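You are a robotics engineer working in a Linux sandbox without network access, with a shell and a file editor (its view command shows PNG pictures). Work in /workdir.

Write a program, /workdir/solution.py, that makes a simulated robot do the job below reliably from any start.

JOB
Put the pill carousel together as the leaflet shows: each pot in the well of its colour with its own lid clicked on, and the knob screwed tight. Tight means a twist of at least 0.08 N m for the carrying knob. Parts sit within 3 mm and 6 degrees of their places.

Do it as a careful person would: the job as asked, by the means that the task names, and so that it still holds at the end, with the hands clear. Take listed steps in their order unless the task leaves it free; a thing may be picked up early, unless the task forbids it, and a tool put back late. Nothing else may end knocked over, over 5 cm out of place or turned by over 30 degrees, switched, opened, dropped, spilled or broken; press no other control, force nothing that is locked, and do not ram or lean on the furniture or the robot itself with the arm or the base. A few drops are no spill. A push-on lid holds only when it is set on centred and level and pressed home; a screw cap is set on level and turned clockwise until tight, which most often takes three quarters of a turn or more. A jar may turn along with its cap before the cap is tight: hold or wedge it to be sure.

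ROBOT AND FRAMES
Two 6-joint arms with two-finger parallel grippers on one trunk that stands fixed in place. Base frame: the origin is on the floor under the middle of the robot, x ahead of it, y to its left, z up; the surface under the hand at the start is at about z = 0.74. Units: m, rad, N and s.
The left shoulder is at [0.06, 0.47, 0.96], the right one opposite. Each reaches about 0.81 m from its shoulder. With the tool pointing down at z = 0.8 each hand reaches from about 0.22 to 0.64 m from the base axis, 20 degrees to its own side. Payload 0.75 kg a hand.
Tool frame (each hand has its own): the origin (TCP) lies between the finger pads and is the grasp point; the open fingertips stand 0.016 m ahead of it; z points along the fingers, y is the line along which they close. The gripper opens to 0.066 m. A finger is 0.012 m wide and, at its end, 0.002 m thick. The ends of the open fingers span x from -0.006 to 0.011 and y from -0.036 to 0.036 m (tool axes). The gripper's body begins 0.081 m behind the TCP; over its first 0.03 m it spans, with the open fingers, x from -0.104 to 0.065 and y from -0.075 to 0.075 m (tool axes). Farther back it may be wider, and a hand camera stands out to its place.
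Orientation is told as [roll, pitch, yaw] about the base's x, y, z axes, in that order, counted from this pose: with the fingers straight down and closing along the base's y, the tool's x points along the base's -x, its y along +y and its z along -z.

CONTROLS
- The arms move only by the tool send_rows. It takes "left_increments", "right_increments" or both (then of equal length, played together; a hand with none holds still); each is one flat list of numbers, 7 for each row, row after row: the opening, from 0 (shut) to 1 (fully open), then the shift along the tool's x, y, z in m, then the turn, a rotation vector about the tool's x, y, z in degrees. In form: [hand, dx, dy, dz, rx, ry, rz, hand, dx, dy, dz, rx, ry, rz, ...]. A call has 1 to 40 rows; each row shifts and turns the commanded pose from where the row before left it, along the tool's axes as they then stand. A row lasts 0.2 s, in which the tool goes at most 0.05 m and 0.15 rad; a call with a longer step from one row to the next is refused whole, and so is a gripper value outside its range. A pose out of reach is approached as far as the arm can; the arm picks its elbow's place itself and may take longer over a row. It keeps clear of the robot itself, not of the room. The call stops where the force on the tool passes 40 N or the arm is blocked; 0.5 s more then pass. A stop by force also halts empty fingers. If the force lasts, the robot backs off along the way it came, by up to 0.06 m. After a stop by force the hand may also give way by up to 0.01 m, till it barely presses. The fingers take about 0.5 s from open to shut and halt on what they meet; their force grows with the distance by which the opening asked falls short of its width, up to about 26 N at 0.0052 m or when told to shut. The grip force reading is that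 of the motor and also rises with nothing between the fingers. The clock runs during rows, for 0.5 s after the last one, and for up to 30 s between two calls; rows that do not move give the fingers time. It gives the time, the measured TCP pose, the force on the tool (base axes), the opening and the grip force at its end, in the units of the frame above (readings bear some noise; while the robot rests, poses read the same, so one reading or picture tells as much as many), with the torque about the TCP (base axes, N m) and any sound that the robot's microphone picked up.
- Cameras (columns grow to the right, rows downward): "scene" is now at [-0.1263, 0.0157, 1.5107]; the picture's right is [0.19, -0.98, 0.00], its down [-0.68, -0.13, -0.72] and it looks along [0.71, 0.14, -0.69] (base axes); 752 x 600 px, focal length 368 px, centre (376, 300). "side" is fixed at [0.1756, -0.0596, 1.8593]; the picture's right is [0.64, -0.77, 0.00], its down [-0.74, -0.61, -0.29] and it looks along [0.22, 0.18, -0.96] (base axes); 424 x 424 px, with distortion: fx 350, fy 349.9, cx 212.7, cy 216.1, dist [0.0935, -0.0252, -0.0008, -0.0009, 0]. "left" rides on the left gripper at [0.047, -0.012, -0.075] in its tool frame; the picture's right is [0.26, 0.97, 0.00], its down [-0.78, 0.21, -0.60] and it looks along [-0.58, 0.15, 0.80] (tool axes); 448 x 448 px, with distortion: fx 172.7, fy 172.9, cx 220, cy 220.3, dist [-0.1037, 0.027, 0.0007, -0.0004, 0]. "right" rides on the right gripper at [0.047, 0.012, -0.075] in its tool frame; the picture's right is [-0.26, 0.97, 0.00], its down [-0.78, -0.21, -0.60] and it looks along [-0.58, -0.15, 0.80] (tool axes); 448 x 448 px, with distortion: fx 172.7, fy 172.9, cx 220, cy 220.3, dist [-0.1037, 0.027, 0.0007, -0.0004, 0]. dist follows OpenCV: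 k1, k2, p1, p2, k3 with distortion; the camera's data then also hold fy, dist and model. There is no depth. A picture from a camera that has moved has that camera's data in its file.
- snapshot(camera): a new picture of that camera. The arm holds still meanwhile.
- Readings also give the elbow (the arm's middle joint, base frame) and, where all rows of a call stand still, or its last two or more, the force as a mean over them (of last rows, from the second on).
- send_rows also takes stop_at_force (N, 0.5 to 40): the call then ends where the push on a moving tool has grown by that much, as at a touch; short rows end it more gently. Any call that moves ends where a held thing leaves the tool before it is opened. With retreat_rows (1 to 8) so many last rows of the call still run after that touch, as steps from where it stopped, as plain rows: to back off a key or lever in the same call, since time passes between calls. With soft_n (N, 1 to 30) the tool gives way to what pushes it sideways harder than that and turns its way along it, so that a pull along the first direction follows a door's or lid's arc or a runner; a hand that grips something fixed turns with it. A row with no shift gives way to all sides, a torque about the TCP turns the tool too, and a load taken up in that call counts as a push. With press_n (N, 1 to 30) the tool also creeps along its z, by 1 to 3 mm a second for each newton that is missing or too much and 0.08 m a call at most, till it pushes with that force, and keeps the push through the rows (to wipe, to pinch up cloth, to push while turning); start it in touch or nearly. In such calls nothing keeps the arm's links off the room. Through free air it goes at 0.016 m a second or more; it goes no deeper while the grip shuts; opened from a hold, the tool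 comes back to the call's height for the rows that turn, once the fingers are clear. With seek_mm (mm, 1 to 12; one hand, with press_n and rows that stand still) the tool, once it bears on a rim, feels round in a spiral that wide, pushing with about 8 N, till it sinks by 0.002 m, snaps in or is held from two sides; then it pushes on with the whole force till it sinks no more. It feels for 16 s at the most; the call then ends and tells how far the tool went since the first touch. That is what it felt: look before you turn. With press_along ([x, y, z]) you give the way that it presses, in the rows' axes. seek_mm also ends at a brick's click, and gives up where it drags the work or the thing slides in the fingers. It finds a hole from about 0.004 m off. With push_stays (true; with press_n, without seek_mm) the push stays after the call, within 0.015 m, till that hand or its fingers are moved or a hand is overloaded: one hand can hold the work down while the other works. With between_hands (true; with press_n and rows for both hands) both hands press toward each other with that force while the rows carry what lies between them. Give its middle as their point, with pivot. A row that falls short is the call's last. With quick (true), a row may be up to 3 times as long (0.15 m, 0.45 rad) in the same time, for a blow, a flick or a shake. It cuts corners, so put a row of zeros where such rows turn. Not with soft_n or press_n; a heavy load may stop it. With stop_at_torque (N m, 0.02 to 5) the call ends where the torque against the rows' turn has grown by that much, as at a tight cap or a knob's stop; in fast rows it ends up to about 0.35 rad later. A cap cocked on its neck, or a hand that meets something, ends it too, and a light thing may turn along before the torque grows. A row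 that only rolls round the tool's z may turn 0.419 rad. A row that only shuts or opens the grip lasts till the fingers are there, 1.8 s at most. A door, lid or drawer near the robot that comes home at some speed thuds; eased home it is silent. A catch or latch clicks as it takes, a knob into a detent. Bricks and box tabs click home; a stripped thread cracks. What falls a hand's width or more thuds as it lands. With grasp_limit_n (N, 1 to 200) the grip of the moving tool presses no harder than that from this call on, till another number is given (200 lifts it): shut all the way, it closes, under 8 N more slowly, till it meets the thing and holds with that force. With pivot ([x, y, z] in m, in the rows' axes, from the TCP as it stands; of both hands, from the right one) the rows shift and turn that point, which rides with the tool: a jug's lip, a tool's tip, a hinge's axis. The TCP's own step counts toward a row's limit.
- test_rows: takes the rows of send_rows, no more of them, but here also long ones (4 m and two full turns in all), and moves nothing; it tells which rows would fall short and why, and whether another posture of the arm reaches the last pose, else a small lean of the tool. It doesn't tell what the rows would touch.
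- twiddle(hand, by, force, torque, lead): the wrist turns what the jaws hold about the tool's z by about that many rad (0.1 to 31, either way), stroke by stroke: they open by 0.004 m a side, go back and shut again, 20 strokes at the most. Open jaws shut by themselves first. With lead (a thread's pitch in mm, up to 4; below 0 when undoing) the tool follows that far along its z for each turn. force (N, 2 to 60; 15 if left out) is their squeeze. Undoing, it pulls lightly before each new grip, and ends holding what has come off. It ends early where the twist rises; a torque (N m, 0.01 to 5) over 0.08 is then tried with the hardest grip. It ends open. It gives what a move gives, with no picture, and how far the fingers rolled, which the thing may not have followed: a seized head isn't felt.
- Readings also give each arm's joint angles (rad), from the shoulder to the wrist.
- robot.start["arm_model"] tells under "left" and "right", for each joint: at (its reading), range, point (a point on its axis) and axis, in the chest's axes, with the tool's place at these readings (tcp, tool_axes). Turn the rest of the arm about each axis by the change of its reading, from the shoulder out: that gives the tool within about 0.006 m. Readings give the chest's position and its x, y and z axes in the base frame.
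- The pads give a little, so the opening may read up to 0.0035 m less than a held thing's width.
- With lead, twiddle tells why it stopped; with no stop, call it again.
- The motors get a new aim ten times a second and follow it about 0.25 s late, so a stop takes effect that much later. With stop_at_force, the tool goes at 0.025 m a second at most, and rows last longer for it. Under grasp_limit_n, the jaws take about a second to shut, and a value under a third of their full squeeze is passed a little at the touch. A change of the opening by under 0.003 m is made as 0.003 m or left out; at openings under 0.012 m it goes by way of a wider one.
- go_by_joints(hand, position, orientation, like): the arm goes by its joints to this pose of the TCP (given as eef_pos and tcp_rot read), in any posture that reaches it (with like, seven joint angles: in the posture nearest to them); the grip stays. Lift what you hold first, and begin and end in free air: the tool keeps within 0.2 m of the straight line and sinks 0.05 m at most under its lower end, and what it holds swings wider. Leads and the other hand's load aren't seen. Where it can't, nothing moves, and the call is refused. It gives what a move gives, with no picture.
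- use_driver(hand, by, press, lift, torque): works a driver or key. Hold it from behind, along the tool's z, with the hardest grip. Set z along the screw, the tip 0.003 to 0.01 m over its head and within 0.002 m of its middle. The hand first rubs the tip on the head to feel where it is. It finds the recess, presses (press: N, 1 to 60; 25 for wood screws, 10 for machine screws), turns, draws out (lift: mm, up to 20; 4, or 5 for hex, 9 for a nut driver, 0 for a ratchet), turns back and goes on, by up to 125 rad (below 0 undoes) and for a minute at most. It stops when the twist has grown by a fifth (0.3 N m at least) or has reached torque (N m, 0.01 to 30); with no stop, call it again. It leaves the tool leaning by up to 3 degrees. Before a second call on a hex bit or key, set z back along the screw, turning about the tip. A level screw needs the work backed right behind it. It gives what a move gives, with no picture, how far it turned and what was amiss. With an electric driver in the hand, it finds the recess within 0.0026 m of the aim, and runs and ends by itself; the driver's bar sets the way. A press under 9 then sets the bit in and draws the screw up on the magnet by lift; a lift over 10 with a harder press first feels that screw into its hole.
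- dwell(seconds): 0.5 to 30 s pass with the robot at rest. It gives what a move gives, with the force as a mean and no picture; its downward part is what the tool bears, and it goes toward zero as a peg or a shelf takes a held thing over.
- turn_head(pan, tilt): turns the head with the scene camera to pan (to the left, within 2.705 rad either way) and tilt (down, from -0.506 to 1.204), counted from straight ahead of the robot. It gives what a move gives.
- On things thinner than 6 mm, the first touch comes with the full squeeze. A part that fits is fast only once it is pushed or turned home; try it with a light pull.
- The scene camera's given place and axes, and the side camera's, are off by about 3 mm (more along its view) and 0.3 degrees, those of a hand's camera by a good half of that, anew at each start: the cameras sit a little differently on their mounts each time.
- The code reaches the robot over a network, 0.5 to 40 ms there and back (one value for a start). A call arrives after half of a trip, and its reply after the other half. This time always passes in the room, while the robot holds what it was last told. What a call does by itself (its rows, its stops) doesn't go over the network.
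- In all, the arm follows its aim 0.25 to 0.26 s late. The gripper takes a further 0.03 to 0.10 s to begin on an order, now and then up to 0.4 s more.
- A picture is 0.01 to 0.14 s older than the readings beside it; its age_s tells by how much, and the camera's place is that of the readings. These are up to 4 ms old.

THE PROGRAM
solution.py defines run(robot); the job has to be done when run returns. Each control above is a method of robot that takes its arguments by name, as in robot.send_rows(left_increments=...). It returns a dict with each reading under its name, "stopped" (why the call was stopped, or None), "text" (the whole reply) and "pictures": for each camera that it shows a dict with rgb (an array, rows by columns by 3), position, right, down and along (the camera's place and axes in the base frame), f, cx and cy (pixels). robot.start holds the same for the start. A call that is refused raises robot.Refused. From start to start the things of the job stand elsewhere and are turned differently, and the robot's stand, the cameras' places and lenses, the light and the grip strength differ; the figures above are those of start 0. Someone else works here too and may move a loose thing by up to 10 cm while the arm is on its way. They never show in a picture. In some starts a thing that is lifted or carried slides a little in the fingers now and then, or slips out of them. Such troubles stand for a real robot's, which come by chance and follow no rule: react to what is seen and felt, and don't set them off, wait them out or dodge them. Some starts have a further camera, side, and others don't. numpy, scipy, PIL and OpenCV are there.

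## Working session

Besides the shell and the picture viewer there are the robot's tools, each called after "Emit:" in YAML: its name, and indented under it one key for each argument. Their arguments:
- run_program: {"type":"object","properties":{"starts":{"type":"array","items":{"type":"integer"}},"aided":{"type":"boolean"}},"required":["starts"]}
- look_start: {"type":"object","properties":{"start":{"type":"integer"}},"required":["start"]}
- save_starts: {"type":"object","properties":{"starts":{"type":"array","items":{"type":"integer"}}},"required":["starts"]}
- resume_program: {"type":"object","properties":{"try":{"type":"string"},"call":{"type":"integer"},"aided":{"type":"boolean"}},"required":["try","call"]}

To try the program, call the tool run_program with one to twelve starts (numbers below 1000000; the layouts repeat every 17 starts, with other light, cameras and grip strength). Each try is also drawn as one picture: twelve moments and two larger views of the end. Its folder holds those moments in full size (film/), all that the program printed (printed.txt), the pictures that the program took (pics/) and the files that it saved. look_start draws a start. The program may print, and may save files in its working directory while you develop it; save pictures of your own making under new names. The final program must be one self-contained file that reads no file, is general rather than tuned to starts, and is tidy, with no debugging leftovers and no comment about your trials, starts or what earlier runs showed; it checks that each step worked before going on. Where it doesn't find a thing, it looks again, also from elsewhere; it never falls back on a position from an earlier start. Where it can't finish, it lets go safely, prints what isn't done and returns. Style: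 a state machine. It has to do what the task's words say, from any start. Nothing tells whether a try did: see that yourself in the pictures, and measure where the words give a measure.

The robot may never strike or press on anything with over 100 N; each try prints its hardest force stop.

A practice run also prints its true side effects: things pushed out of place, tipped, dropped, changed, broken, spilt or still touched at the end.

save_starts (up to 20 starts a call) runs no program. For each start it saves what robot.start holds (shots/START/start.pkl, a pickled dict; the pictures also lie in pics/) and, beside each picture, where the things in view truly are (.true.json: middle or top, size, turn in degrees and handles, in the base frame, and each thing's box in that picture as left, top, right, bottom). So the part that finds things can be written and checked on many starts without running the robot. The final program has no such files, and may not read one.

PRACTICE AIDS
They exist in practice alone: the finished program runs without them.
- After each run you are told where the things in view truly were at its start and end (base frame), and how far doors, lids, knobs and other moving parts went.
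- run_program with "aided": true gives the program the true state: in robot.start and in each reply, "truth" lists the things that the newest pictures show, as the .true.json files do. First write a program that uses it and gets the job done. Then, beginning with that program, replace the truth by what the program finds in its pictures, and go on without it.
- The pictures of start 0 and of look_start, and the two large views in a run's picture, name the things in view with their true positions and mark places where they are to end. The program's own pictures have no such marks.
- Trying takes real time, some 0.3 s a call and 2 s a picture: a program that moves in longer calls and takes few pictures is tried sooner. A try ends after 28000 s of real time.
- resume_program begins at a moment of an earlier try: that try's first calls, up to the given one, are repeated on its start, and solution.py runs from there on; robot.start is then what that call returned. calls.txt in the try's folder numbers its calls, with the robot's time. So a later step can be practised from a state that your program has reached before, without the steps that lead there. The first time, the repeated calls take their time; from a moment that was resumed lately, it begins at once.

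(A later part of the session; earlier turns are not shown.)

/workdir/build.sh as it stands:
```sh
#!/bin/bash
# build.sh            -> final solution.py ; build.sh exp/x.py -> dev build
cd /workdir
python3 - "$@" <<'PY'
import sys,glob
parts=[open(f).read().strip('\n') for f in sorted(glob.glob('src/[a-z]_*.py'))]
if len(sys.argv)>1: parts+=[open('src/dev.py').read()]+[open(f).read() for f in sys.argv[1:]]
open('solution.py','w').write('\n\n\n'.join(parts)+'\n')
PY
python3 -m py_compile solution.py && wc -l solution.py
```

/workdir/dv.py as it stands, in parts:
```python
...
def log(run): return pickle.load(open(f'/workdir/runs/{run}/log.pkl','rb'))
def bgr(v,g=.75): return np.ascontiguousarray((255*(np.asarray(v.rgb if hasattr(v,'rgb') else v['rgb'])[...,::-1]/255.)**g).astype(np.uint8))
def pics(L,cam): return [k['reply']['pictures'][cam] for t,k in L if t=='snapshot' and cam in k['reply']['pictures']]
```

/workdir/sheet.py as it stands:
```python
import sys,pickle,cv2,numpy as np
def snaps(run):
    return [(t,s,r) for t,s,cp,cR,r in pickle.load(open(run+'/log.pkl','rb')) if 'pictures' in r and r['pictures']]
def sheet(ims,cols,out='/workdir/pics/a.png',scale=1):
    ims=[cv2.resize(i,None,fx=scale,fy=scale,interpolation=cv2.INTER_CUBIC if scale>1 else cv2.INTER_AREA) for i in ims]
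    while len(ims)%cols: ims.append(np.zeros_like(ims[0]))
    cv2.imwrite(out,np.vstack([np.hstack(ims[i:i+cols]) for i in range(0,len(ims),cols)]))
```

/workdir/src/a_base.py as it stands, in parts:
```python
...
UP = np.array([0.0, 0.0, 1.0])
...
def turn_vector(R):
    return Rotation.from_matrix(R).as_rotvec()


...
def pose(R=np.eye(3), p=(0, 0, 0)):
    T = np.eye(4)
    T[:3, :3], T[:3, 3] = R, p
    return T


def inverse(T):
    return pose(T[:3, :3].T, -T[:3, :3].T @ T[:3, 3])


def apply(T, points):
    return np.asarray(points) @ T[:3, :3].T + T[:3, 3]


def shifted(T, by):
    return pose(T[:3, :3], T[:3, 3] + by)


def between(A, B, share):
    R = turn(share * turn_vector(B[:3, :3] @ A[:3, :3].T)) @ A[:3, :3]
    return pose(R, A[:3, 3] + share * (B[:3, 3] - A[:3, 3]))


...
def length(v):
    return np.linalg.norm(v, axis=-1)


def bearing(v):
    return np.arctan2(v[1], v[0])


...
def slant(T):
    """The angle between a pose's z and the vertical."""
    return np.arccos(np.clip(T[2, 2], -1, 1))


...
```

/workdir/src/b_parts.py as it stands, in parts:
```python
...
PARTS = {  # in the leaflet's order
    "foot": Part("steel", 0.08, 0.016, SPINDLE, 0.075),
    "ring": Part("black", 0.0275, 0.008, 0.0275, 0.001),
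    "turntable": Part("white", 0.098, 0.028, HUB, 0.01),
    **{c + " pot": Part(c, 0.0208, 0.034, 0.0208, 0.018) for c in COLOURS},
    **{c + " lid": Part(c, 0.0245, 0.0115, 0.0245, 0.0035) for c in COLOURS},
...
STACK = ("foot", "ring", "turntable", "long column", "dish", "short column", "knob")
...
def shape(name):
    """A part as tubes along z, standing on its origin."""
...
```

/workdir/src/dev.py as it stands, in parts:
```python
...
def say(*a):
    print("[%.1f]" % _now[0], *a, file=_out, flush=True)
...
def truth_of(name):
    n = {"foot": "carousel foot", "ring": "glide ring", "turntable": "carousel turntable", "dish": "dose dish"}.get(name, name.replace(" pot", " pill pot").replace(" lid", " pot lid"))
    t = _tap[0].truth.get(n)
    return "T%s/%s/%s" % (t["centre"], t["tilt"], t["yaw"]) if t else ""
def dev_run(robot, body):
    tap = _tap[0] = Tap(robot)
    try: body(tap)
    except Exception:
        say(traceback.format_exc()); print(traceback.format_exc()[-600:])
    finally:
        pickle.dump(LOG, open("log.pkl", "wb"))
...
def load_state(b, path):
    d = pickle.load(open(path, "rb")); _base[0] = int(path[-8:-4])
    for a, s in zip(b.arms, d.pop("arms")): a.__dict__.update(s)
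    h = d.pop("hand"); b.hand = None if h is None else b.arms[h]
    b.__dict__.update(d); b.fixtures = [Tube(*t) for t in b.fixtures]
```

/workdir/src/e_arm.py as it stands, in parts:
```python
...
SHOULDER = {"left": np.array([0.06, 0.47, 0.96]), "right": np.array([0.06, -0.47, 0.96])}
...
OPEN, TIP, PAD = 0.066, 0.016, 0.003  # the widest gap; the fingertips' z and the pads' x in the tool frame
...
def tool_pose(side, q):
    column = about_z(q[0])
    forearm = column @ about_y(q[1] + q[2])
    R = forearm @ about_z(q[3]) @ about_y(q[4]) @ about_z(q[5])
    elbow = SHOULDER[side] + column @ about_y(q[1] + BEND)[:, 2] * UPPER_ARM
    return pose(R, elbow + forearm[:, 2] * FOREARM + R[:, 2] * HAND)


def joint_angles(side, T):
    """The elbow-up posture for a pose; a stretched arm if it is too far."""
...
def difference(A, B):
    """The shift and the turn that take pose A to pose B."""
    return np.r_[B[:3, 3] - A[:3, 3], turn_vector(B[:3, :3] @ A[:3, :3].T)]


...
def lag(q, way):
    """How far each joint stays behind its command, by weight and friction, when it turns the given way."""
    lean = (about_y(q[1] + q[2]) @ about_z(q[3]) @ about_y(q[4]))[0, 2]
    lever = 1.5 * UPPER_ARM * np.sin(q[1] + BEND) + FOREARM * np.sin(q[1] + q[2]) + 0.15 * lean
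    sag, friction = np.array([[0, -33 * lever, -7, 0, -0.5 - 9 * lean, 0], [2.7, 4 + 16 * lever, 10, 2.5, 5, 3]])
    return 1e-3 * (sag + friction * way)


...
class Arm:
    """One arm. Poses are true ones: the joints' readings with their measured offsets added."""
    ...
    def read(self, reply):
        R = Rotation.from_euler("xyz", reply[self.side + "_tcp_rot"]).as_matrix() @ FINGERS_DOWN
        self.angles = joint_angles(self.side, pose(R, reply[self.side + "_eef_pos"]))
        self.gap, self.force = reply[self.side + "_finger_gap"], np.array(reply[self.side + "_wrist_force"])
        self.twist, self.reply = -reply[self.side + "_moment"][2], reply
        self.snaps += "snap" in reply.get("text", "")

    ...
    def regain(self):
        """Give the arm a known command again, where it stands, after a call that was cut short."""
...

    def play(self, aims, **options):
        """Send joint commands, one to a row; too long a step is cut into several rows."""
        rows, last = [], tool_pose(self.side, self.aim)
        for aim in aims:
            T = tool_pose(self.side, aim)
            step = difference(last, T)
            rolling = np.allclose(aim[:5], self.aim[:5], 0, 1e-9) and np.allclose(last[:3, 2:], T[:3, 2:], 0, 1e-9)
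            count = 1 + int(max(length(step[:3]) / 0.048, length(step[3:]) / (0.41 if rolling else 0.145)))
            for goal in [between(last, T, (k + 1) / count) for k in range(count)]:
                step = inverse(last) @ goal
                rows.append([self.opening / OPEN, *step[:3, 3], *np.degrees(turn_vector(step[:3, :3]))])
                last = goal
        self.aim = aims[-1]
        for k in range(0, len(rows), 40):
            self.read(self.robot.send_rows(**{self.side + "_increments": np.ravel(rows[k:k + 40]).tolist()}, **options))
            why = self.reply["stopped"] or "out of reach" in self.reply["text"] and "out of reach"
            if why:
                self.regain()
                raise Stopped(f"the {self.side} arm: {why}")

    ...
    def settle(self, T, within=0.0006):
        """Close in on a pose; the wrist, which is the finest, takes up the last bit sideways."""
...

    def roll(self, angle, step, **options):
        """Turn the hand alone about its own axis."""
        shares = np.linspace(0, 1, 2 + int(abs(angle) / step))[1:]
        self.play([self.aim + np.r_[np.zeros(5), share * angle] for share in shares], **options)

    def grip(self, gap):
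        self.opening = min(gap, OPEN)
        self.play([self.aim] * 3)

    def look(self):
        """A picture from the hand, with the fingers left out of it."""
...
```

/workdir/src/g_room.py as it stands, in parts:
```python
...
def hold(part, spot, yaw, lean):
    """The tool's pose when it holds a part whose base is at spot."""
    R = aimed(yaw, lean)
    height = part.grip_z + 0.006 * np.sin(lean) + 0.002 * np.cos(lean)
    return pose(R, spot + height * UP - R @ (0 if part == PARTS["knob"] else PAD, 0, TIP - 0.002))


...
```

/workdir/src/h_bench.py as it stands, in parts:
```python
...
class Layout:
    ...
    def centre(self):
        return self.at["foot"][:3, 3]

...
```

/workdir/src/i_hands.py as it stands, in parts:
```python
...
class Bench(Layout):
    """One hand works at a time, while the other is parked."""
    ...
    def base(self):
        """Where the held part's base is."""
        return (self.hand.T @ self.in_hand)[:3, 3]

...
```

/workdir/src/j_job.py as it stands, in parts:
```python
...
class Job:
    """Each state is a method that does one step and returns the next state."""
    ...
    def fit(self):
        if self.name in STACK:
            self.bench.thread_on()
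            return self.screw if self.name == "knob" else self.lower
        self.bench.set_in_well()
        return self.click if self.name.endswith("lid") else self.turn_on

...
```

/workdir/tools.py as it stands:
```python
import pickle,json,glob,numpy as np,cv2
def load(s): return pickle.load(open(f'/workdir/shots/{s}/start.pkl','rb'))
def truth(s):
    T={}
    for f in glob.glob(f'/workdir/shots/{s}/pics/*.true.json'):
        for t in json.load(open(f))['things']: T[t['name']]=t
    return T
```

```bash
cd /workdir && cat src/j_job.py dv.py m17.py t13.py; nproc; free -g
```

```text
# ---------------------------------------------------------------- the job, as a state machine


class Job:
    """Each state is a method that does one step and returns the next state."""

    def __init__(self, robot):
        self.bench = Bench(robot)
        self.measured, self.setbacks, self.failed_fits = False, 0, 0
        self.name = self.stance = self.site = self.turning = self.errand = None

    def run(self):
        state = self.start
        while state:
            try:
                say("===", state.__name__, self.name)
                state = state()
            except Setback as why:
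                print("Setback:", why)
                say("!! Setback", why)
                self.setbacks += 1
                if state == self.stop:
                    break
                state = self.stop if self.setbacks > 8 else self.plan if isinstance(why, Moved) else self.recover
        self.report()

    def to_do(self):
        return [name for name in PARTS if name not in self.bench.fitted and name not in SKIP]

    # -- finding out

    def start(self):
        for arm in self.bench.arms:
            arm.regain()
        return self.survey

    def survey(self):
        bench = self.bench
        head = bench.survey()
        if not self.measured:
            bench.measure_arms(head)
            self.measured = True
        return self.search if bench.missing() else self.plan

    def search(self):
        bench = self.bench
        say("missing", bench.missing())
        bench.search_by_hand()
        if {"foot", self.to_do()[0]} & set(bench.missing()):
            bench.mirages = []
            raise Setback("not found: " + ", ".join(bench.missing()))
        return self.plan

    # -- deciding

    def plan(self):
        bench = self.bench
        dump_state(bench, self.name)
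        if not self.to_do():
            return self.stop
        if self.to_do()[0] not in bench.at:
            return self.survey
        self.site = None
        if len(bench.fitted) == 1:
            self.site, blocking = bench.foot_place()
            if blocking:
                return self.shift(blocking)
            if length(self.site - bench.centre) > 0:
                return self.drag_foot
            cramped = [name for name in self.to_do()[2:] if name in bench.at
                       and not bench.handy(name, bench.at[name][:3, 3], self.site) and bench.to_shift(name, self.site)]
            if cramped:
                return self.shift(cramped)
            self.site = None
        self.name = self.to_do()[0]
        self.stance = bench.direct(self.name)
        if not self.stance:
            return self.shift([self.name])
        self.turning = self.name not in STACK and bench.wanted_turn(self.stance.arm, self.name, self.stance.lean)
        self.errand = self.fit
        return self.dial if self.turning else self.pick

    def shift(self, names):
        """Plan to park one of these parts elsewhere, or else what lies next to it."""
        bench = self.bench
        neighbours = sorted(bench.at.keys() - {"foot", *names}, key=lambda n: length(bench.at[n][:3, 3] - bench.at[names[0]][:3, 3]))
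        for self.name in names + neighbours[:3]:
            self.stance = bench.to_shift(self.name, self.site)
            if self.stance:
                self.errand = self.park_part
                return self.pick
        raise Setback(f"the {names[0]} is out of reach")

    # -- doing

    def drag_foot(self):
        stance = self.bench.to_drag(self.site)
        if not stance:
            raise Setback("the foot is out of reach")
        self.bench.drag_foot(stance, self.site)
        return self.plan

    def dial(self):
        self.bench.dial(*self.bench.to_dial(self.turning))
        return self.plan

    def pick(self):
        self.failed_fits = 0
        say("stance", self.stance.arm.side, "lean %.1f cost %.1f" % (self.stance.lean, self.stance.cost))
        self.bench.pick(self.stance, self.name)
        return self.errand

    def park_part(self):
        bench = self.bench
        place = bench.to_park(bench.hand, bench.held, bench.lean, self.site)
        if not place:
            raise Setback(f"there is no room to set the {bench.held} down")
        bench.set_down(place[0], place[1].yaw)
        return self.plan

    def fit(self):
        if self.name in STACK:
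            self.bench.thread_on()
            return self.screw if self.name == "knob" else self.lower
        self.bench.set_in_well()
        return self.click if self.name.endswith("lid") else self.turn_on

    def lower(self):
        self.bench.slide_down()
        return self.release

    def click(self):
        self.bench.press_lid()
        return self.turn_on

    def screw(self):
        self.bench.screw_knob()
        return self.release

    def turn_on(self):
        """While the hand is still at the turntable, bring the next well round."""
        bench = self.bench
        bench.fitted.append(self.name)
        bench.held, following = None, self.to_do()[0]
        stance = following not in STACK and following in bench.at and bench.direct(following)
        angle = stance and bench.wanted_turn(stance.arm, following, stance.lean)
        if angle and bench.to_swing(bench.hand, PARTS[self.name], seat(self.name), bench.lean, angle):
            bench.swing(angle)
        return self.release

    def release(self):
        bench, part = self.bench, PARTS[self.name]
        if self.name in STACK:
            bench.fitted.append(self.name)
            bench.let_go(wide(part), bench.centre[2] + SPINDLE_TIP + 0.015 - bench.base()[2])
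        else:
            bench.let_go(narrow(part), 0.045)
        return self.check

    def check(self):
        bench = self.bench
        bench.locate(bench.hand.look(), "foot")
        say("fitted", self.name, truth_of(self.name), truth_of("foot"))
        self.setbacks = 0
        return self.plan

    # -- when something has gone wrong

    def recover(self):
        bench = self.bench
        if bench.held and bench.grips(PARTS[bench.held]):
            self.failed_fits += 1
            return self.errand if self.failed_fits < 3 else self.park_part
        if bench.hand:
            bench.let_go(max(bench.hand.opening, bench.hand.gap + 0.008), 0.03)
        return self.survey

    def stop(self):
        bench = self.bench
        if bench.held:
            self.park_part()
        for arm in bench.arms:
            bench.park(arm)

    def report(self):
        print("Not done: " + ", ".join(self.to_do()) if self.to_do() else "The carousel is put together.")


def run(robot):
    Job(robot).run()
import glob,pickle,sys,time
for f in sorted(glob.glob('/workdir/src/[a-z]_*.py')): exec(open(f).read())
from tools import *
from sheet import sheet
np.set_printoptions(suppress=True,linewidth=200,precision=1)
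NM={'carousel foot':'foot','glide ring':'ring','carousel turntable':'turntable','dose dish':'dish'}
def nm(n): return NM.get(n,n.replace(' pill pot',' pot').replace(' pot lid',' lid'))
def log(run): return pickle.load(open(f'/workdir/runs/{run}/log.pkl','rb'))
def bgr(v,g=.75): return np.ascontiguousarray((255*(np.asarray(v.rgb if hasattr(v,'rgb') else v['rgb'])[...,::-1]/255.)**g).astype(np.uint8))
def pics(L,cam): return [k['reply']['pictures'][cam] for t,k in L if t=='snapshot' and cam in k['reply']['pictures']]
exec(open('/workdir/dv.py').read())
def entries(run):
    """yield (tag, note, view) with the picture taken just before"""
    L=log(run);pic=None
    for t,k in L:
        if t=='snapshot': pic=list(k['reply']['pictures'].values())[0]
        if t in('locate','hold'): yield t,k,pic
def view_of(k,pic,st):
    a=Arm.__new__(Arm);a.__dict__.update([x for x in st['arms'] if x['side']==k['side']][0]);a.gap=k['gap']
    class R:
        def snapshot(s,camera): return {'pictures':{camera:pic}}
    a.robot=R();T=k['cam']@inverse(a.mount);a.angles=joint_angles(a.side,T)-a.offsets
    return a.look()
def state(run): return pickle.load(open(sorted(glob.glob(f'/workdir/runs/{run}/state_*.pkl'))[0],'rb'))
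if __name__=='__main__':
  for s in (0,2,3,5,6,7):
    run=f'012_start{s}';t,k,pic=list(entries(run))[-1];v=view_of(k,pic,state(run))
    T=shifted(k['T'],seat('knob'));f=fit(v,T,shape('knob'),tilt=1e-4,slide=1e-4,rise=.01,search=0)
    print(s,f.quality,difference(T,f.T)[:3]*1e3)
exec(open('/workdir/dv.py').read())
class A:
    def __init__(s,side): s.side=side; s.offsets=np.zeros(6)
    reaches=Arm.reaches
    def __repr__(s): return s.side[0].upper()
LAY=pickle.load(open('layouts.pkl','rb'))
for s,(F,fx,bare) in LAY.items():
    if len(sys.argv)>1 and str(s) not in sys.argv[1:]: continue
    t0=time.time();b=Layout([A('left'),A('right')]);b.at=dict(F);b.fixtures=[Tube(*t) for t in fx]
    b.table=cv2.fillConvexPoly(np.zeros(bare.shape,np.uint8),cv2.convexHull(cv2.findNonZero(np.uint8(bare))),1)>0
    spot,blk=b.foot_place();out=f'{s}: drag {length(spot-b.centre):.2f} R{length((spot-SHOULDER["right"])[:2]):.2f} '
    def relay(n,keep=()):
        picks=sorted(filter(None,(b.to_pick(a,n,l) for a in b.arms for l in LEANS)),key=lambda s:s.cost)
        for p in picks:
            f=b.to_park(p.arm,n,p.lean,keep)
            if f: b.at[n]=pose(p=f[0]); return f'[{n} {p.arm}{p.lean:.1f} c{p.cost:.1f} ->({f[0][0]:.2f},{f[0][1]:.2f})] '
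        return f'[{n} FAIL {len(picks)}] '
    for n in blk: out+=relay(n,[Tube('',.11,0,0,0,*p[:2]) for p in np.linspace(b.centre,spot,6)])
    b.at['foot']=pose(p=spot)
    for n in list(PARTS)[1:]:
        if n not in b.at: b.fitted.append(n); continue
        d=b.direct(n)
        if not d: out+=relay(n); d=b.direct(n)
        out+=f'{d.arm}{d.lean*10:.0f}'+(f'(c{d.cost:.1f}) ' if d.cost>2 else ' ') if d else f'NO:{n} '
        b.at.pop(n);b.fitted.append(n)
    print(out,'%.0fs'%(time.time()-t0),flush=True)
2
               total        used        free      shared  buff/cache   available
Mem:               3           0           3           0           0           3
Swap:              0           0           0
```

```bash
cd /workdir && ls runs/012_start0/ && grep -n "STATE" runs/012_start0/dev.txt && head -5 runs/012_start0/calls.txt && wc -l runs/012_start*/calls.txt && grep -n -A60 "=== pick knob" runs/012_start0/dev.txt | cut -c1-170 | head -70; grep -n "twiddle" -A3 runs/011_start9/dev.txt | cut -c1-400 | head -30
```

```text
calls.txt
dev.txt
film
film.png
log.pkl
pics
printed.txt
solution.py
state_0027.pkl
state_0041.pkl
state_0055.pkl
state_0066.pkl
state_0075.pkl
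state_0094.pkl
state_0114.pkl
state_0129.pkl
state_0147.pkl
state_0161.pkl
state_0247.pkl
4:[56.5] STATE 27 None
13:[91.8] STATE 41 green lid
22:[115.3] STATE 55 pink lid
31:[135.4] STATE 66 long column
37:[153.7] STATE 75 long column
55:[179.6] STATE 94 ring
72:[211.4] STATE 114 turntable
90:[235.1] STATE 129 long column
108:[260.2] STATE 147 dish
126:[282.9] STATE 161 short column
204:[432.4] STATE 247 knob
1 0.8 s go_by_joints
2 1.5 s go_by_joints
3 6.0 s send_rows
4 11.4 s send_rows
5 12.5 s turn_head
  248 runs/012_start0/calls.txt
 1730 runs/012_start1/calls.txt
  227 runs/012_start2/calls.txt
  270 runs/012_start3/calls.txt
  242 runs/012_start4/calls.txt
  230 runs/012_start5/calls.txt
  245 runs/012_start6/calls.txt
  205 runs/012_start7/calls.txt
 3397 total
127:[282.9] === pick knob
128-[282.9] stance left lean 0.0 cost 0.5
129-[286.6] locate knob q 0.98 [ 0.34 -0.27 -1.01  0.24 -0.7  -0.  ] z 0.7390
130-[288.6] grasp miss [ 0.23 -0.92  0.39 -6.42 -3.82  2.1 ]
131-[291.2] in hand knob q 0.97 [-0.1   0.31 -0.9 ] slid q 1.00 [ -0.16   0.11  -1.    34.62 -22.2    0.19] 
132-[291.2] === fit knob
133-[295.3] in hand knob q 0.97 [ 0. -0.  0.] slid q 0.95 [ 0.67 -0.46 -0.66 94.8  51.38  0.01] 
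134-[295.3] locate foot q 0.93 [-0.04  0.48  0.32 -0.31 -0.15  2.48] z 0.7407
135-[296.5] hover [ 0.09 -0.23  2.34]
136-[298.1] down [ 0.61  0.75 -5.06] [ 2.2 -2.  13.2]
137-[298.1] === screw knob
138-[299.8] roll 0.50 lag 0.0097 -0.04 [  0.82  -0.25 125.84]
139-[301.5] roll 1.01 lag 0.0061 -0.04 [  0.65  -0.38 125.73]
140-[303.2] roll 1.51 lag 0.0079 -0.06 [  0.47  -0.41 125.73]
141-[304.9] roll 2.01 lag 0.0051 -0.04 [  0.3   -0.43 125.63]
142-[306.7] roll 2.51 lag 0.0075 -0.03 [  0.08  -0.24 125.53]
143-[312.9] regrip 0.0331
144-[314.6] roll -2.01 lag 0.0135 -0.06 [  0.96   4.78 114.34]
145-[316.3] roll -1.51 lag 0.0143 -0.04 [  1.97   4.21 114.14]
146-[318.0] roll -1.01 lag 0.0168 -0.01 [  2.26   3.15 114.04]
147-[319.8] roll -0.51 lag 0.0167 -0.02 [  0.69   1.39 113.93]
148-[321.5] roll -0.00 lag 0.0108 -0.08 [ -1.81  -0.13 113.53]
149-[323.2] roll 0.50 lag 0.0103 -0.05 [ -4.44  -0.36 113.22]
150-[324.9] roll 1.00 lag 0.0107 -0.02 [ -5.99  -0.9  113.23]
151-[326.8] roll 1.49 lag 0.0165 -0.08 [ -7.53  -0.39 113.14]
152-[328.6] roll 1.99 lag 0.0155 -0.04 [ -8.49   1.89 112.64]
153-[330.3] roll 2.49 lag 0.0177 -0.07 [ -8.42   1.85 112.44]
154-[336.3] regrip 0.0324
155-[338.0] roll -2.00 lag 0.0124 -0.05 [ -5.96   0.25 114.27]
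156-[339.7] roll -1.50 lag 0.0134 -0.01 [ -5.6    0.21 114.06]
157-[341.4] roll -1.00 lag 0.0184 -0.03 [ -5.37   0.18 113.94]
158-[343.2] roll -0.50 lag 0.0201 -0.06 [ -5.27   0.26 113.83]
159-[344.9] roll -0.00 lag 0.0180 -0.05 [ -4.88  -0.55 113.53]
160-[346.6] roll 0.50 lag 0.0122 -0.0 [ -4.88  -0.95 113.22]
161-[348.3] roll 1.00 lag 0.0180 -0.06 [ -5.12  -1.   113.02]
162-[350.1] roll 1.49 lag 0.0218 -0.06 [ -5.3   -0.92 112.93]
163-[351.8] roll 2.00 lag 0.0193 -0.04 [ -5.67  -0.71 112.63]
164-[353.5] roll 2.50 lag 0.0191 -0.07 [ -5.76  -0.56 112.54]
165-[359.7] regrip 0.0334
166-[361.4] roll -2.00 lag 0.0197 -0.06 [ -6.32  -0.37 112.45]
167-[363.1] roll -1.50 lag 0.0191 -0.03 [ -5.83  -0.52 112.24]
168-[365.0] roll -1.01 lag 0.0244 -0.03 [ -5.42  -0.87 112.13]
169-[366.7] roll -0.50 lag 0.0196 -0.02 [ -5.27  -1.49 111.93]
170-[368.6] roll -0.00 lag 0.0217 -0.03 [ -5.37  -2.2  111.52]
171-[370.3] roll 0.49 lag 0.0225 -0.02 [ -5.72  -2.67 111.32]
172-[372.1] roll 0.99 lag 0.0225 -0.01 [ -6.66  -1.5  110.72]
173-[373.9] roll 1.50 lag 0.0167 -0.02 [ -6.92  -0.39 110.74]
174-[375.7] roll 2.00 lag 0.0194 -0.02 [ -7.32   0.4  110.45]
175-[377.4] roll 2.49 lag 0.0254 -0.06 [ -7.51   0.86 110.46]
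176-[383.2] regrip 0.0326
177-[384.9] roll -2.00 lag 0.0253 -0.03 [ -6.53   0.94 112.47]
178-[386.8] roll -1.50 lag 0.0251 -0.03 [ -2.78   3.81 112.06]
179-[388.5] roll -1.00 lag 0.0229 -0.09 [ -2.54   3.87 111.54]
180-[390.2] roll -0.50 lag 0.0244 -0.06 [ -2.38   3.36 111.23]
181-[392.0] roll -0.01 lag 0.0282 -0.06 [ -2.47   2.69 110.71]
182-[393.9] roll 0.50 lag 0.0255 -0.02 [ -2.85   2.68 110.7 ]
183-[395.7] roll 1.00 lag 0.0251 -0.04 [ -3.5    2.59 110.51]
184-[397.4] roll 1.50 lag 0.0258 -0.06 [ -4.02   2.56 110.23]
185-[399.2] roll 1.99 lag 0.0283 -0.04 [ -4.3    2.46 109.94]
186-[400.9] roll 2.49 lag 0.0300 -0.03 [ -4.61   3.04 109.95]
187-[406.7] regrip 0.0334
336:[888.7]    >> twiddle the arm has no room for the strokes ['fingers rolled: 3.211', 'strokes: 5', 'stopped: the arm has no room for the strokes']
337:[888.7] twiddled 4.835680687383936 0.0352 [  6.24   4.26 126.87]
338:[926.3]    >> twiddle the arm has no room for the strokes ['fingers rolled: 2.059', 'strokes: 4', 'stopped: the arm has no room for the strokes']
339:[926.3] twiddled 1.4505506024911075 0.0352 [  2.91   5.82 128.32]
340:[953.0]    >> twiddle the arm has no room for the strokes ['fingers rolled: 0.052', 'strokes: 3', 'stopped: the arm has no room for the strokes']
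341:[953.0] twiddled 3.2901390823589782 0.0342 [  2.53   5.33 131.61]
342-[956.6] locate foot q 0.73 [  4.32   3.86   0.38  -1.05  -1.12 -42.41] z 0.7453
343-[956.6] fitted knob  T[0.464, 0.071, 0.805]/0/172.0
```

```bash
cd /workdir && python3 - <<'EOF'
import re
p='src/e_arm.py';s=open(p).read()
old=s[s.index('    def play(self'):s.index('        for k in range(0, len(rows), 40):')]
new='''    def play(self, aims, **options):
        """Send joint commands, one to a row; too long a step is cut into several rows."""
        rows, last = [], tool_pose(self.side, self.aim)
        for aim in aims:
            T, rolling = tool_pose(self.side, aim), np.array_equal(aim[:5], self.aim[:5])
            step = difference(last, T)
            count = 1 + int(max(length(step[:3]) / 0.048, length(step[3:]) / (0.41 if rolling else 0.145)))
            for goal in [between(last, T, (k + 1) / count) for k in range(count)]:
                step = inverse(last) @ goal
                rows.append([self.opening / OPEN, *step[:3, 3], *np.degrees(turn_vector(step[:3, :3]))])
                last = goal
            self.aim = aim
'''
s=s.replace(old,new)
old=s[s.index('    def roll(self'):s.index('    def grip(self')]
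new='''    def roll(self, q, end, step, **options):
        """Roll the hand to the angle end, with the other joints at q. Rolling shakes off their friction."""
        self.way, rest = np.zeros(6), (q - self.offsets + lag(q, 0) + self.trim[1])[:5]
        angles = np.linspace(self.aim[5], end, 2 + int(abs(end - self.aim[5]) / step))
        self.play([np.r_[rest, angle] for angle in angles], **options)

'''
s=s.replace(old,new)
open(p,'w').write(s)
EOF
cat >> src/dev.py <<'EOF'
def resumed(robot, path):
    job = Job.__new__(Job); b = job.bench = Bench.__new__(Bench); b.robot = robot
    b.arms = [Arm.__new__(Arm), Arm.__new__(Arm)]
    load_state(b, path)
    for a in b.arms: a.robot = robot; a.reply = robot.start
    job.measured, job.setbacks, job.failed_fits = True, 0, 0
    job.name = job.stance = job.site = job.turning = job.errand = None
    job.start = job.plan
    return job
EOF
cat > exp/knob1.py <<'EOF'
SKIP = [n for n in PARTS if n not in STACK]
def screw_knob(self):
    arm, part = self.hand, PARTS["knob"]
    T, turned = arm.T, 0.0
    arm.trim[1] = (arm.trim[0] + arm.trim[2]) / 2
    say("trim", arm.trim * 1e3)
    def show(tag): say(tag, "q5 %.3f" % arm.angles[5], "twist", arm.twist, "off", (arm.T[:3, 3] - T[:3, 3]) * 1e3, "tilt %.3f" % (np.pi - slant(arm.T)), arm.force, "gap", arm.gap, "turned %.1f" % turned)
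    for stroke in range(12):
        q = joint_angles(arm.side, shifted(T, -(0.00125 * turned / 2 / np.pi + 0.001) * UP))
        start = arm.angles[5]
        try:
            arm.roll(q, 2.75, 0.2 if turned < 28 else 0.06, stop_at_torque=0.1)
        except Stopped as why:
            turned += arm.angles[5] - start
            say("STOP", why); show("stop")
            if turned > 28:
                arm.look()
                for k in range(14):
                    if arm.aim[5] > 2.9: break
                    arm.roll(q, arm.aim[5] + 0.03, 0.015)
                    arm.read(self.robot.dwell(seconds=0.6))
                    show("more %.3f" % arm.aim[5]); say(arm.reply[arm.side + "_moment"])
                arm.look(); say(truth_of("foot"), truth_of("turntable"))
                arm.regain()
                return
        else:
            turned += arm.angles[5] - start
        show("fwd")
        q = joint_angles(arm.side, shifted(T, -0.00125 * turned / 2 / np.pi * UP))
        arm.grip(2 * part.r + 0.014)
        show("open")
        arm.roll(q, -2.75, 0.4)
        show("back")
        arm.trim[1, :5] += 0.7 * (q - arm.q)[:5]
        goal = tool_pose(arm.side, np.r_[q[:5], arm.q[5]])
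        if length(difference(arm.T, goal)[:3]) > 0.002:
            arm.roll(q, -2.2, 0.4); arm.roll(q, -2.75, 0.4); show("again")
        arm.grip(0)
        show("shut")
Bench.screw_knob = screw_knob
def run(robot): dev_run(robot, lambda r: resumed(r, "/workdir/runs/012_start0/state_0161.pkl").run())
EOF
./build.sh exp/knob1.py; sed -n 158,164p runs/012_start0/calls.txt
```

```text
1627 solution.py
158 279.2 s send_rows
159 281.4 s send_rows
160 282.9 s send_rows
161 282.9 s snapshot
162 286.6 s send_rows
163 286.6 s snapshot
164 288.6 s send_rows
```

Emit:
resume_program:
  try: "012_start0"
  call: 161
  aided: true

```text
start 0: the program ran to its end; ended at 440 s after 84 calls; force stops 0; side effects: none; picture: runs/013_start0/film.png
truly, at the start (base frame, m): carousel foot middle [0.572, 0.169, 0.806], turned -93.0 degrees; glide ring middle [0.313, 0.178, 0.744], turned -175.0 degrees; carousel turntable middle [0.529, 0.464, 0.754], turned 25.0 degrees; red pill pot middle [0.611, 0.034, 0.757], turned -143.0 degrees; orange pill pot middle [0.636, -0.197, 0.757], turned 158.0 degrees; yellow pill pot middle [0.548, -0.336, 0.757], turned 40.0 degrees; green pill pot middle [0.467, -0.173, 0.757], turned 159.0 degrees; blue pill pot middle [0.55, -0.103, 0.757], turned -104.0 degrees; purple pill pot middle [0.504, -0.267, 0.757], turned 89.0 degrees; pink pill pot middle [0.388, -0.155, 0.757], turned -149.0 degrees; long column middle [0.419, 0.118, 0.76], turned -154.0 degrees; dose dish middle [0.301, 0.355, 0.747], turned 174.0 degrees; short column middle [0.362, 0.442, 0.746], turned -116.0 degrees; red pot lid middle [0.296, -0.177, 0.746], turned -99.0 degrees; orange pot lid middle [0.431, 0.206, 0.746], turned 116.0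 degrees; yellow pot lid middle [0.471, -0.072, 0.746], turned -162.0 degrees
truly, at the end (base frame, m): carousel foot middle [0.455, 0.075, 0.806], turned -130.0 degrees; glide ring middle [0.455, 0.075, 0.76], turned 174.0 degrees; carousel turntable middle [0.455, 0.075, 0.778], turned -41.0 degrees; red pill pot middle [0.611, 0.034, 0.757], turned -143.0 degrees; orange pill pot middle [0.636, -0.197, 0.757], turned 158.0 degrees; yellow pill pot middle [0.548, -0.336, 0.757], turned 40.0 degrees; green pill pot middle [0.467, -0.173, 0.757], turned 159.0 degrees; blue pill pot middle [0.55, -0.103, 0.757], turned -104.0 degrees; purple pill pot middle [0.504, -0.267, 0.757], turned 89.0 degrees; pink pill pot middle [0.388, -0.155, 0.757], turned -149.0 degrees; long column middle [0.454, 0.075, 0.812], turned -176.0 degrees; dose dish middle [0.455, 0.075, 0.839], turned 131.0 degrees; red pot lid middle [0.296, -0.177, 0.746], turned -99.0 degrees; orange pot lid middle [0.431, 0.206, 0.746], turned 116.0 degrees; yellow pot lid middle [0.471, -0.072, 0.746], turned -162.0 degrees; green pot lid middle [0.459, 0.304, 0.746], turned 1.0 degrees
Setback: the foot is not where it was
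The carousel is put together.
```

```bash
cd /workdir; cut -c1-175 runs/013_start0/dev.txt
```

```text
[282.9] === plan None
[282.9] STATE 161 None
[282.9] === pick knob
[282.9] stance left lean 0.0 cost 0.5
[286.5] locate knob q 0.94 [ 0.17 -0.13 -0.82  0.28 -0.75  0.  ] z 0.7392
[288.5] grasp miss [ 0.96 -0.48  0.68 -5.68 -3.15  4.06]
[291.1] in hand knob q 1.00 [-0.61  0.24 -1.12] slid q 1.00 [ -0.73   0.25  -1.15  -7.06 -36.23  -0.04] 
[291.1] === fit knob
[295.2] in hand knob q 0.95 [ 0. -0.  0.] slid q 0.93 [ -0.35  -0.35   0.4   45.49 -27.09   1.29] 
[295.2] locate foot q 0.91 [-0.06  0.48 -0.1  -0.51  0.24  2.69] z 0.7403
[299.2] hover [0.74 0.34 3.76]
[300.9] down [ 0.42  0.63 -4.43] [-7.2  7.8  8.6]
[300.9] === screw knob
[300.9] trim [[-0.38 -5.65  1.87  0.49  5.23 -0.17]
 [-1.5  -1.75 -0.6  -1.07  3.38 -2.4 ]
 [-2.62  2.14 -3.06 -2.63  1.52 -4.62]]
[305.3]    >> send_rows stopped in row 10 (left hand): the torque grew by the amount asked; the commanded pose is now the measured one ['stopped in row 10 (left hand): the tor
[306.1] STOP the left arm: stopped in row 10 (left hand): the torque grew by the amount asked; the commanded pose is now the measured one
[306.1] stop q5 1.623 twist -0.04 off [ 1.51  0.51 -0.19] tilt 0.003 [-12.8  13.3  -8.6] gap 0.0338 turned 1.6
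[306.1] fwd q5 1.623 twist -0.04 off [ 1.51  0.51 -0.19] tilt 0.003 [-12.8  13.3  -8.6] gap 0.0338 turned 1.6
[307.4] open q5 1.623 twist -0.01 off [ 2.12  0.02 -0.89] tilt 0.008 [ 10.  -11.2   1.5] gap 0.049 turned 1.6
[310.3] back q5 -2.743 twist -0.06 off [-0.7  -0.31 -1.8 ] tilt 0.002 [ 11.2 -12.   -0.4] gap 0.049 turned 1.6
[311.6] shut q5 -2.749 twist 0.01 off [ 0.2  0.9 -2.7] tilt 0.002 [ 3.9 -2.7  0.1] gap 0.0348 turned 1.6
[317.9] fwd q5 2.736 twist -0.04 off [-1.72  1.17 -2.81] tilt 0.010 [ 2.  -2.9  0. ] gap 0.0348 turned 7.1
[319.5] open q5 2.746 twist -0.01 off [-1.2   0.48 -2.89] tilt 0.004 [ 7.2 -8.6  0.1] gap 0.0487 turned 7.1
[323.0] back q5 -2.743 twist -0.01 off [-1.21  0.88 -1.8 ] tilt 0.006 [ 2.3 -2.6 -1.4] gap 0.0487 turned 7.1
[324.3] shut q5 -2.747 twist -0.02 off [-1.01  0.88 -1.7 ] tilt 0.005 [-4.7  4.9  0.2] gap 0.0343 turned 7.1
[330.2]    >> send_rows stopped in row 19 (left hand): the torque grew by the amount asked; the commanded pose is now the measured one ['stopped in row 19 (left hand): the tor
[330.9] STOP the left arm: stopped in row 19 (left hand): the torque grew by the amount asked; the commanded pose is now the measured one
[330.9] stop q5 0.639 twist -0.06 off [ 1.61  0.71 -2.39] tilt 0.005 [ 6.9 -6.4  4.8] gap 0.0343 turned 10.5
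[330.9] fwd q5 0.639 twist -0.06 off [ 1.61  0.71 -2.39] tilt 0.005 [ 6.9 -6.4  4.8] gap 0.0343 turned 10.5
[332.2] open q5 0.646 twist 0.03 off [ 1.32  0.41 -2.29] tilt 0.007 [ 0.3 -0.6 -0.5] gap 0.0482 turned 10.5
[334.7] back q5 -2.748 twist -0.01 off [ 0.71 -0.29 -1.7 ] tilt 0.008 [ 4.4 -5.1 -0.2] gap 0.0482 turned 10.5
[336.1] shut q5 -2.750 twist 0.04 off [ 1.31  0.31 -1.7 ] tilt 0.007 [ 3.3 -2.7  0.6] gap 0.0346 turned 10.5
[346.4] fwd q5 2.738 twist -0.02 off [ 0.09  1.39 -2.51] tilt 0.005 [ 1.9 -2.5  0.6] gap 0.0343 turned 16.0
[347.7] open q5 2.741 twist -0.03 off [-0.9   0.29 -2.21] tilt 0.004 [-4.2  4.3 -3.4] gap 0.0482 turned 16.0
[351.2] back q5 -2.746 twist -0.0 off [-0.38 -0.7  -3.29] tilt 0.004 [-1.7  1.6 -2.1] gap 0.0482 turned 16.0
[352.6] shut q5 -2.752 twist -0.02 off [ 1.21  1.   -3.29] tilt 0.004 [ 3.9 -3.4  0.5] gap 0.0346 turned 16.0
[361.8] fwd q5 2.739 twist -0.04 off [ 0.59  1.8  -4.11] tilt 0.004 [ 9.  -8.8  3.7] gap 0.0346 turned 21.5
[363.1] open q5 2.743 twist -0.05 off [ 0.9   1.4  -4.01] tilt 0.004 [ 9.1 -9.8 -0.2] gap 0.0485 turned 21.5
[366.6] back q5 -2.749 twist -0.02 off [ 0.4  0.3 -1.4] tilt 0.003 [ 1.2 -1.1 -1.2] gap 0.0485 turned 21.5
[368.9] again q5 -2.749 twist 0.02 off [ 1.62 -0.58 -1.09] tilt 0.008 [ 2.2 -2.1 -0.2] gap 0.0485 turned 21.5
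[370.2] shut q5 -2.751 twist 0.01 off [-0.38 -1.99 -0.99] tilt 0.008 [ 3.8 -5.4  0.6] gap 0.0338 turned 21.5
[379.7] fwd q5 2.736 twist -0.03 off [ 6.98  5.65 -2.12] tilt 0.010 [-1.2  4.9  0. ] gap 0.0338 turned 26.9
[381.1] open q5 2.739 twist -0.01 off [ 1.51  0.52 -2.22] tilt 0.010 [ 4.  -3.6  0.8] gap 0.049 turned 26.9
[384.6] back q5 -2.752 twist 0.02 off [ 0.61  0.41 -2.01] tilt 0.006 [-4.1  3.1 -0.5] gap 0.049 turned 26.9
[386.8] again q5 -2.749 twist 0.02 off [ 0.73 -1.48 -2.49] tilt 0.012 [-6.1  7.  -1.5] gap 0.049 turned 26.9
[388.1] shut q5 -2.757 twist 0.01 off [ 5.23  1.16 -2.59] tilt 0.019 [-1.5  3.9  0.7] gap 0.0331 turned 26.9
[392.4]    >> send_rows stopped in row 11 (left hand): the torque grew by the amount asked; the commanded pose is now the measured one ['stopped in row 11 (left hand): the tor
[393.2] STOP the left arm: stopped in row 11 (left hand): the torque grew by the amount asked; the commanded pose is now the measured one
[393.2] stop q5 -1.137 twist 0.05 off [ 1.36  4.8  -3.12] tilt 0.006 [-7.7  8.8 -4.7] gap 0.0329 turned 28.6
[395.7] more -1.107 q5 -1.123 twist -0.1 off [ 1.87  4.6  -3.22] tilt 0.006 [ 1.  -0.2  6.5] gap 0.0329 turned 28.6
[395.7] [0.15, 0.3, 0.1]
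[398.1] more -1.077 q5 -1.093 twist -0.08 off [ 1.97  4.7  -3.12] tilt 0.007 [-11.6  13.9   1.4] gap 0.0329 turned 28.6
[398.1] [-0.06, -0.15, 0.08]
[400.5] more -1.047 q5 -1.059 twist -0.05 off [ 2.36  5.1  -3.02] tilt 0.006 [-10.1  13.   -0.2] gap 0.0329 turned 28.6
[400.5] [-0.05, -0.13, 0.05]
[403.0] more -1.017 q5 -1.029 twist -0.06 off [ 2.56  5.3  -3.01] tilt 0.006 [-4.9  7.3  2.5] gap 0.0329 turned 28.6
[403.0] [-0.03, -0.07, 0.06]
[405.4] more -0.987 q5 -0.998 twist -0.12 off [ 4.57  5.73 -3.43] tilt 0.008 [ 3.  -0.6  6.3] gap 0.0329 turned 28.6
[405.4] [0.28, 0.12, 0.12]
[407.8] more -0.957 q5 -0.971 twist -0.09 off [ 4.67  5.83 -3.43] tilt 0.008 [ 2.4 -1.2  6.4] gap 0.0329 turned 28.6
[407.8] [0.27, 0.18, 0.09]
[410.3] more -0.927 q5 -0.940 twist -0.09 off [ 4.66  5.93 -3.43] tilt 0.009 [-5.3  7.6  3.1] gap 0.0329 turned 28.6
[410.3] [0.07, -0.06, 0.09]
[412.7] more -0.897 q5 -0.907 twist -0.1 off [ 4.86  6.13 -3.33] tilt 0.008 [-4.2  7.5  3.3] gap 0.0329 turned 28.6
[412.7] [0.03, -0.02, 0.1]
[415.1] more -0.867 q5 -0.880 twist -0.09 off [ 4.86  6.43 -3.43] tilt 0.008 [ 3.3 -0.9  5.5] gap 0.0329 turned 28.6
[415.1] [0.26, 0.15, 0.09]
[417.6] more -0.837 q5 -0.849 twist -0.12 off [ 4.86  6.53 -3.53] tilt 0.008 [ 3.  -1.3  6.6] gap 0.0329 turned 28.6
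[417.6] [0.28, 0.21, 0.12]
[420.0] more -0.807 q5 -0.819 twist -0.12 off [ 4.96  6.73 -3.54] tilt 0.008 [ 3.7 -1.4  6.6] gap 0.0329 turned 28.6
[420.0] [0.29, 0.17, 0.12]
[422.4] more -0.777 q5 -0.793 twist -0.08 off [ 4.96  6.83 -3.53] tilt 0.008 [ 7.6 -5.6  7.5] gap 0.0329 turned 28.6
[422.4] [0.24, 0.23, 0.08]
[424.9] more -0.747 q5 -0.760 twist -0.08 off [ 4.96  7.03 -3.53] tilt 0.008 [ 7.9 -4.8  7.4] gap 0.0329 turned 28.6
[424.9] [0.28, 0.15, 0.08]
[427.3] more -0.717 q5 -0.731 twist -0.08 off [ 5.06  7.13 -3.53] tilt 0.007 [-3.7  6.6  2.9] gap 0.0329 turned 28.6
[427.3] [0.04, -0.11, 0.08]
[427.3] T[0.455, 0.075, 0.806]/0/-130.0 T[0.455, 0.075, 0.778]/0/-41.0
[428.1] === release knob
[430.3] === check knob
[430.3] locate foot q 0.36 [  13.28    7.98    1.44   -1.3     1.32 -259.91] z 0.7417
[430.3] !! Setback the foot is not where it was
[430.3] === recover knob
[433.1] === survey knob
[439.7] carousel from the head 0.8388157894736842 [  10.94    7.1     0.      0.     -0.   -377.45]
[439.7] === plan knob
[439.7] STATE 245 knob
[439.7] === stop knob
```

```bash
cd /workdir && grep "fitted" runs/012_start0/dev.txt | cut -c1-150; for s in 2 3 4 5 6 7; do grep "fitted \(short\|knob\)" runs/012_start$s/dev.txt | cut -c1-150; done; ls runs/013_start0/pics | tail -20; cat > m18.py <<'EOF'
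exec(open('/workdir/dv.py').read())
L=log('013_start0');P=pics(L,'left');print(len(P))
ims=[cv2.resize(bgr(p)[100:400,70:370],(500,500),interpolation=cv2.INTER_CUBIC) for p in P[2:]]
cv2.imwrite('pics/k1.png',np.vstack([np.hstack(ims[:2]),np.hstack(ims[2:4])]))
for t,k in L:
    if t=='snapshot':
        tr=k['reply'].get('truth');tr=tr.get('things') if isinstance(tr,dict) else tr
        print(k['reply']['t'],[(x['name'],x['centre'],x['yaw']) for x in tr if 'foot' in x['name'] or 'turnt' in x['name'] or 'short' in x['name'] or 'knob' in x['name']])
EOF
python3 m18.py
```

```text
[179.6] fitted ring T[0.442, 0.067, 0.76]/0/-165.0 T[0.442, 0.067, 0.806]/0/-109.0
[211.4] fitted turntable T[0.442, 0.067, 0.778]/0/-20.0 T[0.442, 0.067, 0.806]/0/-109.0
[235.1] fitted long column T[0.442, 0.066, 0.812]/0/-154.0 T[0.442, 0.067, 0.806]/0/-109.0
[260.2] fitted dish T[0.442, 0.067, 0.839]/0/153.0 T[0.442, 0.067, 0.806]/0/-109.0
[282.9] fitted short column T[0.443, 0.067, 0.852]/0/-154.0 T[0.442, 0.067, 0.806]/0/-109.0
[432.4] fitted knob  T[0.437, 0.069, 0.806]/0/-116.0
[253.8] fitted short column T[0.42, 0.059, 0.852]/0/38.0 T[0.42, 0.059, 0.806]/0/-169.0
[405.7] fitted knob  T[0.416, 0.06, 0.806]/0/-173.0
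[275.1] fitted short column T[0.396, 0.04, 0.852]/0/-12.0 T[0.395, 0.041, 0.806]/0/-76.0
[474.5] fitted knob  T[0.39, 0.039, 0.806]/0/-78.0
[288.9] fitted short column T[0.435, 0.04, 0.852]/0/92.0 T[0.435, 0.04, 0.806]/0/-97.0
[234.7] fitted short column T[0.417, 0.122, 0.852]/0/-28.0 T[0.418, 0.122, 0.806]/0/-108.0
[388.2] fitted knob  T[0.415, 0.124, 0.806]/0/-111.0
[242.7] fitted short column T[0.465, 0.12, 0.852]/0/81.0 T[0.466, 0.12, 0.806]/0/86.0
[419.4] fitted knob  T[0.462, 0.118, 0.806]/0/87.0
[192.6] fitted short column T[0.44, 0.035, 0.852]/0/179.0 T[0.44, 0.035, 0.806]/0/-179.0
[354.8] fitted knob  T[0.423, 0.032, 0.806]/0/178.0
192_left.json
192_left.png
194_left.json
194_left.png
198_left.json
198_left.png
200_left.json
200_left.png
243_left.json
243_left.png
274_left.json
274_left.png
278_left.json
278_left.png
283_scene.json
283_scene.png
6Traceback (most recent call last):
  File "/workdir/m18.py", line 8, in <module>
    print(k['reply']['t'],[(x['name'],x['centre'],x['yaw']) for x in tr if 'foot' in x['name'] or 'turnt' in x['name'] or 'short' in x['name'] or 'knob' in x['name']])
          ~~~~~~~~~~^^^^^
KeyError: 't'
```

View /workdir/pics/k1.png

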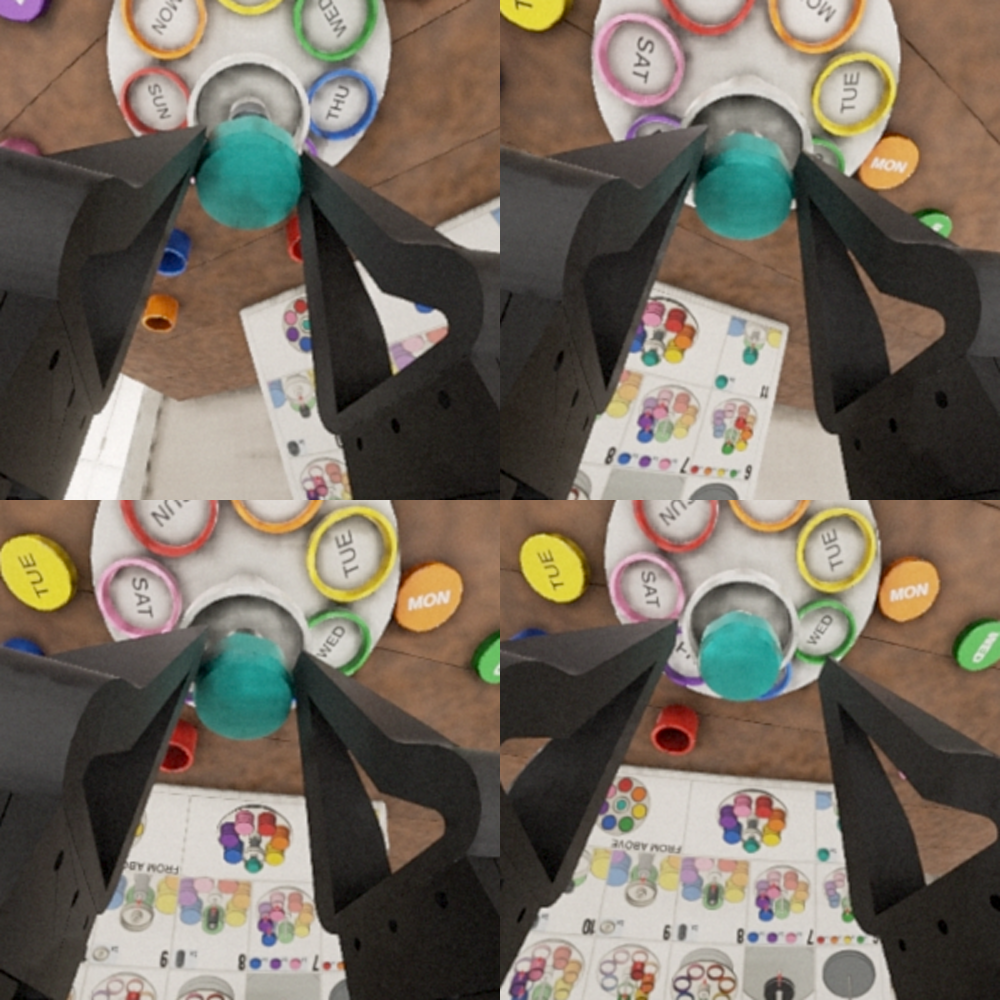

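```bash
cd /workdir && cat > exp/knob1.py <<'EOF'
SKIP = [n for n in PARTS if n not in STACK]
def screw_knob(self):
    arm, part = self.hand, PARTS["knob"]
    knob, turned = pose(p=self.base()), 0.0
    arm.trim[1] = (arm.trim[0] + arm.trim[2]) / 2
    c0 = self.centre.copy()
    def show(tag): say(tag, "q5 %.3f" % arm.angles[5], "twist", arm.twist, "tcp", (arm.T[:3, 3] - c0) * 1e3, "tilt %.3f" % (np.pi - slant(arm.T)), "gap", arm.gap, "turned %.1f" % turned)
    def see(tag):
        v = arm.look()
        f = fit(v, knob, shape("knob"), tilt=1e-4, slide=0.01, rise=0.002, search=14)
        say("   see", tag, "q %.2f" % f.quality, (f.T[:3, 3] - c0) * 1e3, "in tool", apply(inverse(arm.T), f.T[:3, 3]) * 1e3, truth_of("foot"), truth_of("turntable")[-7:])
        return f.T
    yaw = bearing(self.centre - SHOULDER[arm.side])
    show("begin")
    stops = 0
    for stroke in range(11):
        q = joint_angles(arm.side, hold(part, np.r_[arm.T[:2, 3], knob[2, 3] - 0.001], yaw, 0))
        start = arm.angles[5]
        try:
            arm.roll(q, 2.75, 0.2 if turned < 33 else 0.07, stop_at_torque=0.15)
            turned += arm.angles[5] - start
        except Stopped as why:
            turned += arm.angles[5] - start
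            show("STOP")
            if turned > 28:
                see("stop")
                for k in range(12):
                    if arm.aim[5] > 2.9: break
                    arm.roll(q, arm.aim[5] + 0.03, 0.02)
                    arm.read(self.robot.dwell(seconds=0.5))
                    show("more %.3f" % arm.aim[5])
                    if k % 4 == 3: see("more")
                arm.regain()
                stops += 1
                if stops == 2: return
        show("fwd")
        see("held")
        knob = shifted(knob, -0.00125 * (arm.angles[5] - start) / 2 / np.pi * UP)
        arm.grip(2 * part.r + 0.016)
        q = joint_angles(arm.side, hold(part, np.r_[arm.T[:2, 3], knob[2, 3]], yaw, 0))
        if stroke == 0:
            for end in (2.75, 1.4, 0, -1.4):
                arm.roll(q, end, 0.4); see("roll %.1f" % end)
        arm.roll(q, -2.75, 0.4)
        arm.trim[1, :5] += 0.5 * (q - arm.q)[:5]
        knob = see("back")
        q = joint_angles(arm.side, hold(part, knob[:3, 3], yaw, 0))
        arm.settle(tool_pose(arm.side, np.r_[q[:5], arm.q[5]]), 0.0007)
        show("settled")
        arm.grip(0)
        show("shut")
Bench.screw_knob = screw_knob
def run(robot): dev_run(robot, lambda r: resumed(r, "/workdir/runs/012_start0/state_0161.pkl").run())
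EOF
./build.sh exp/knob1.py
```

```text
1639 solution.py
```

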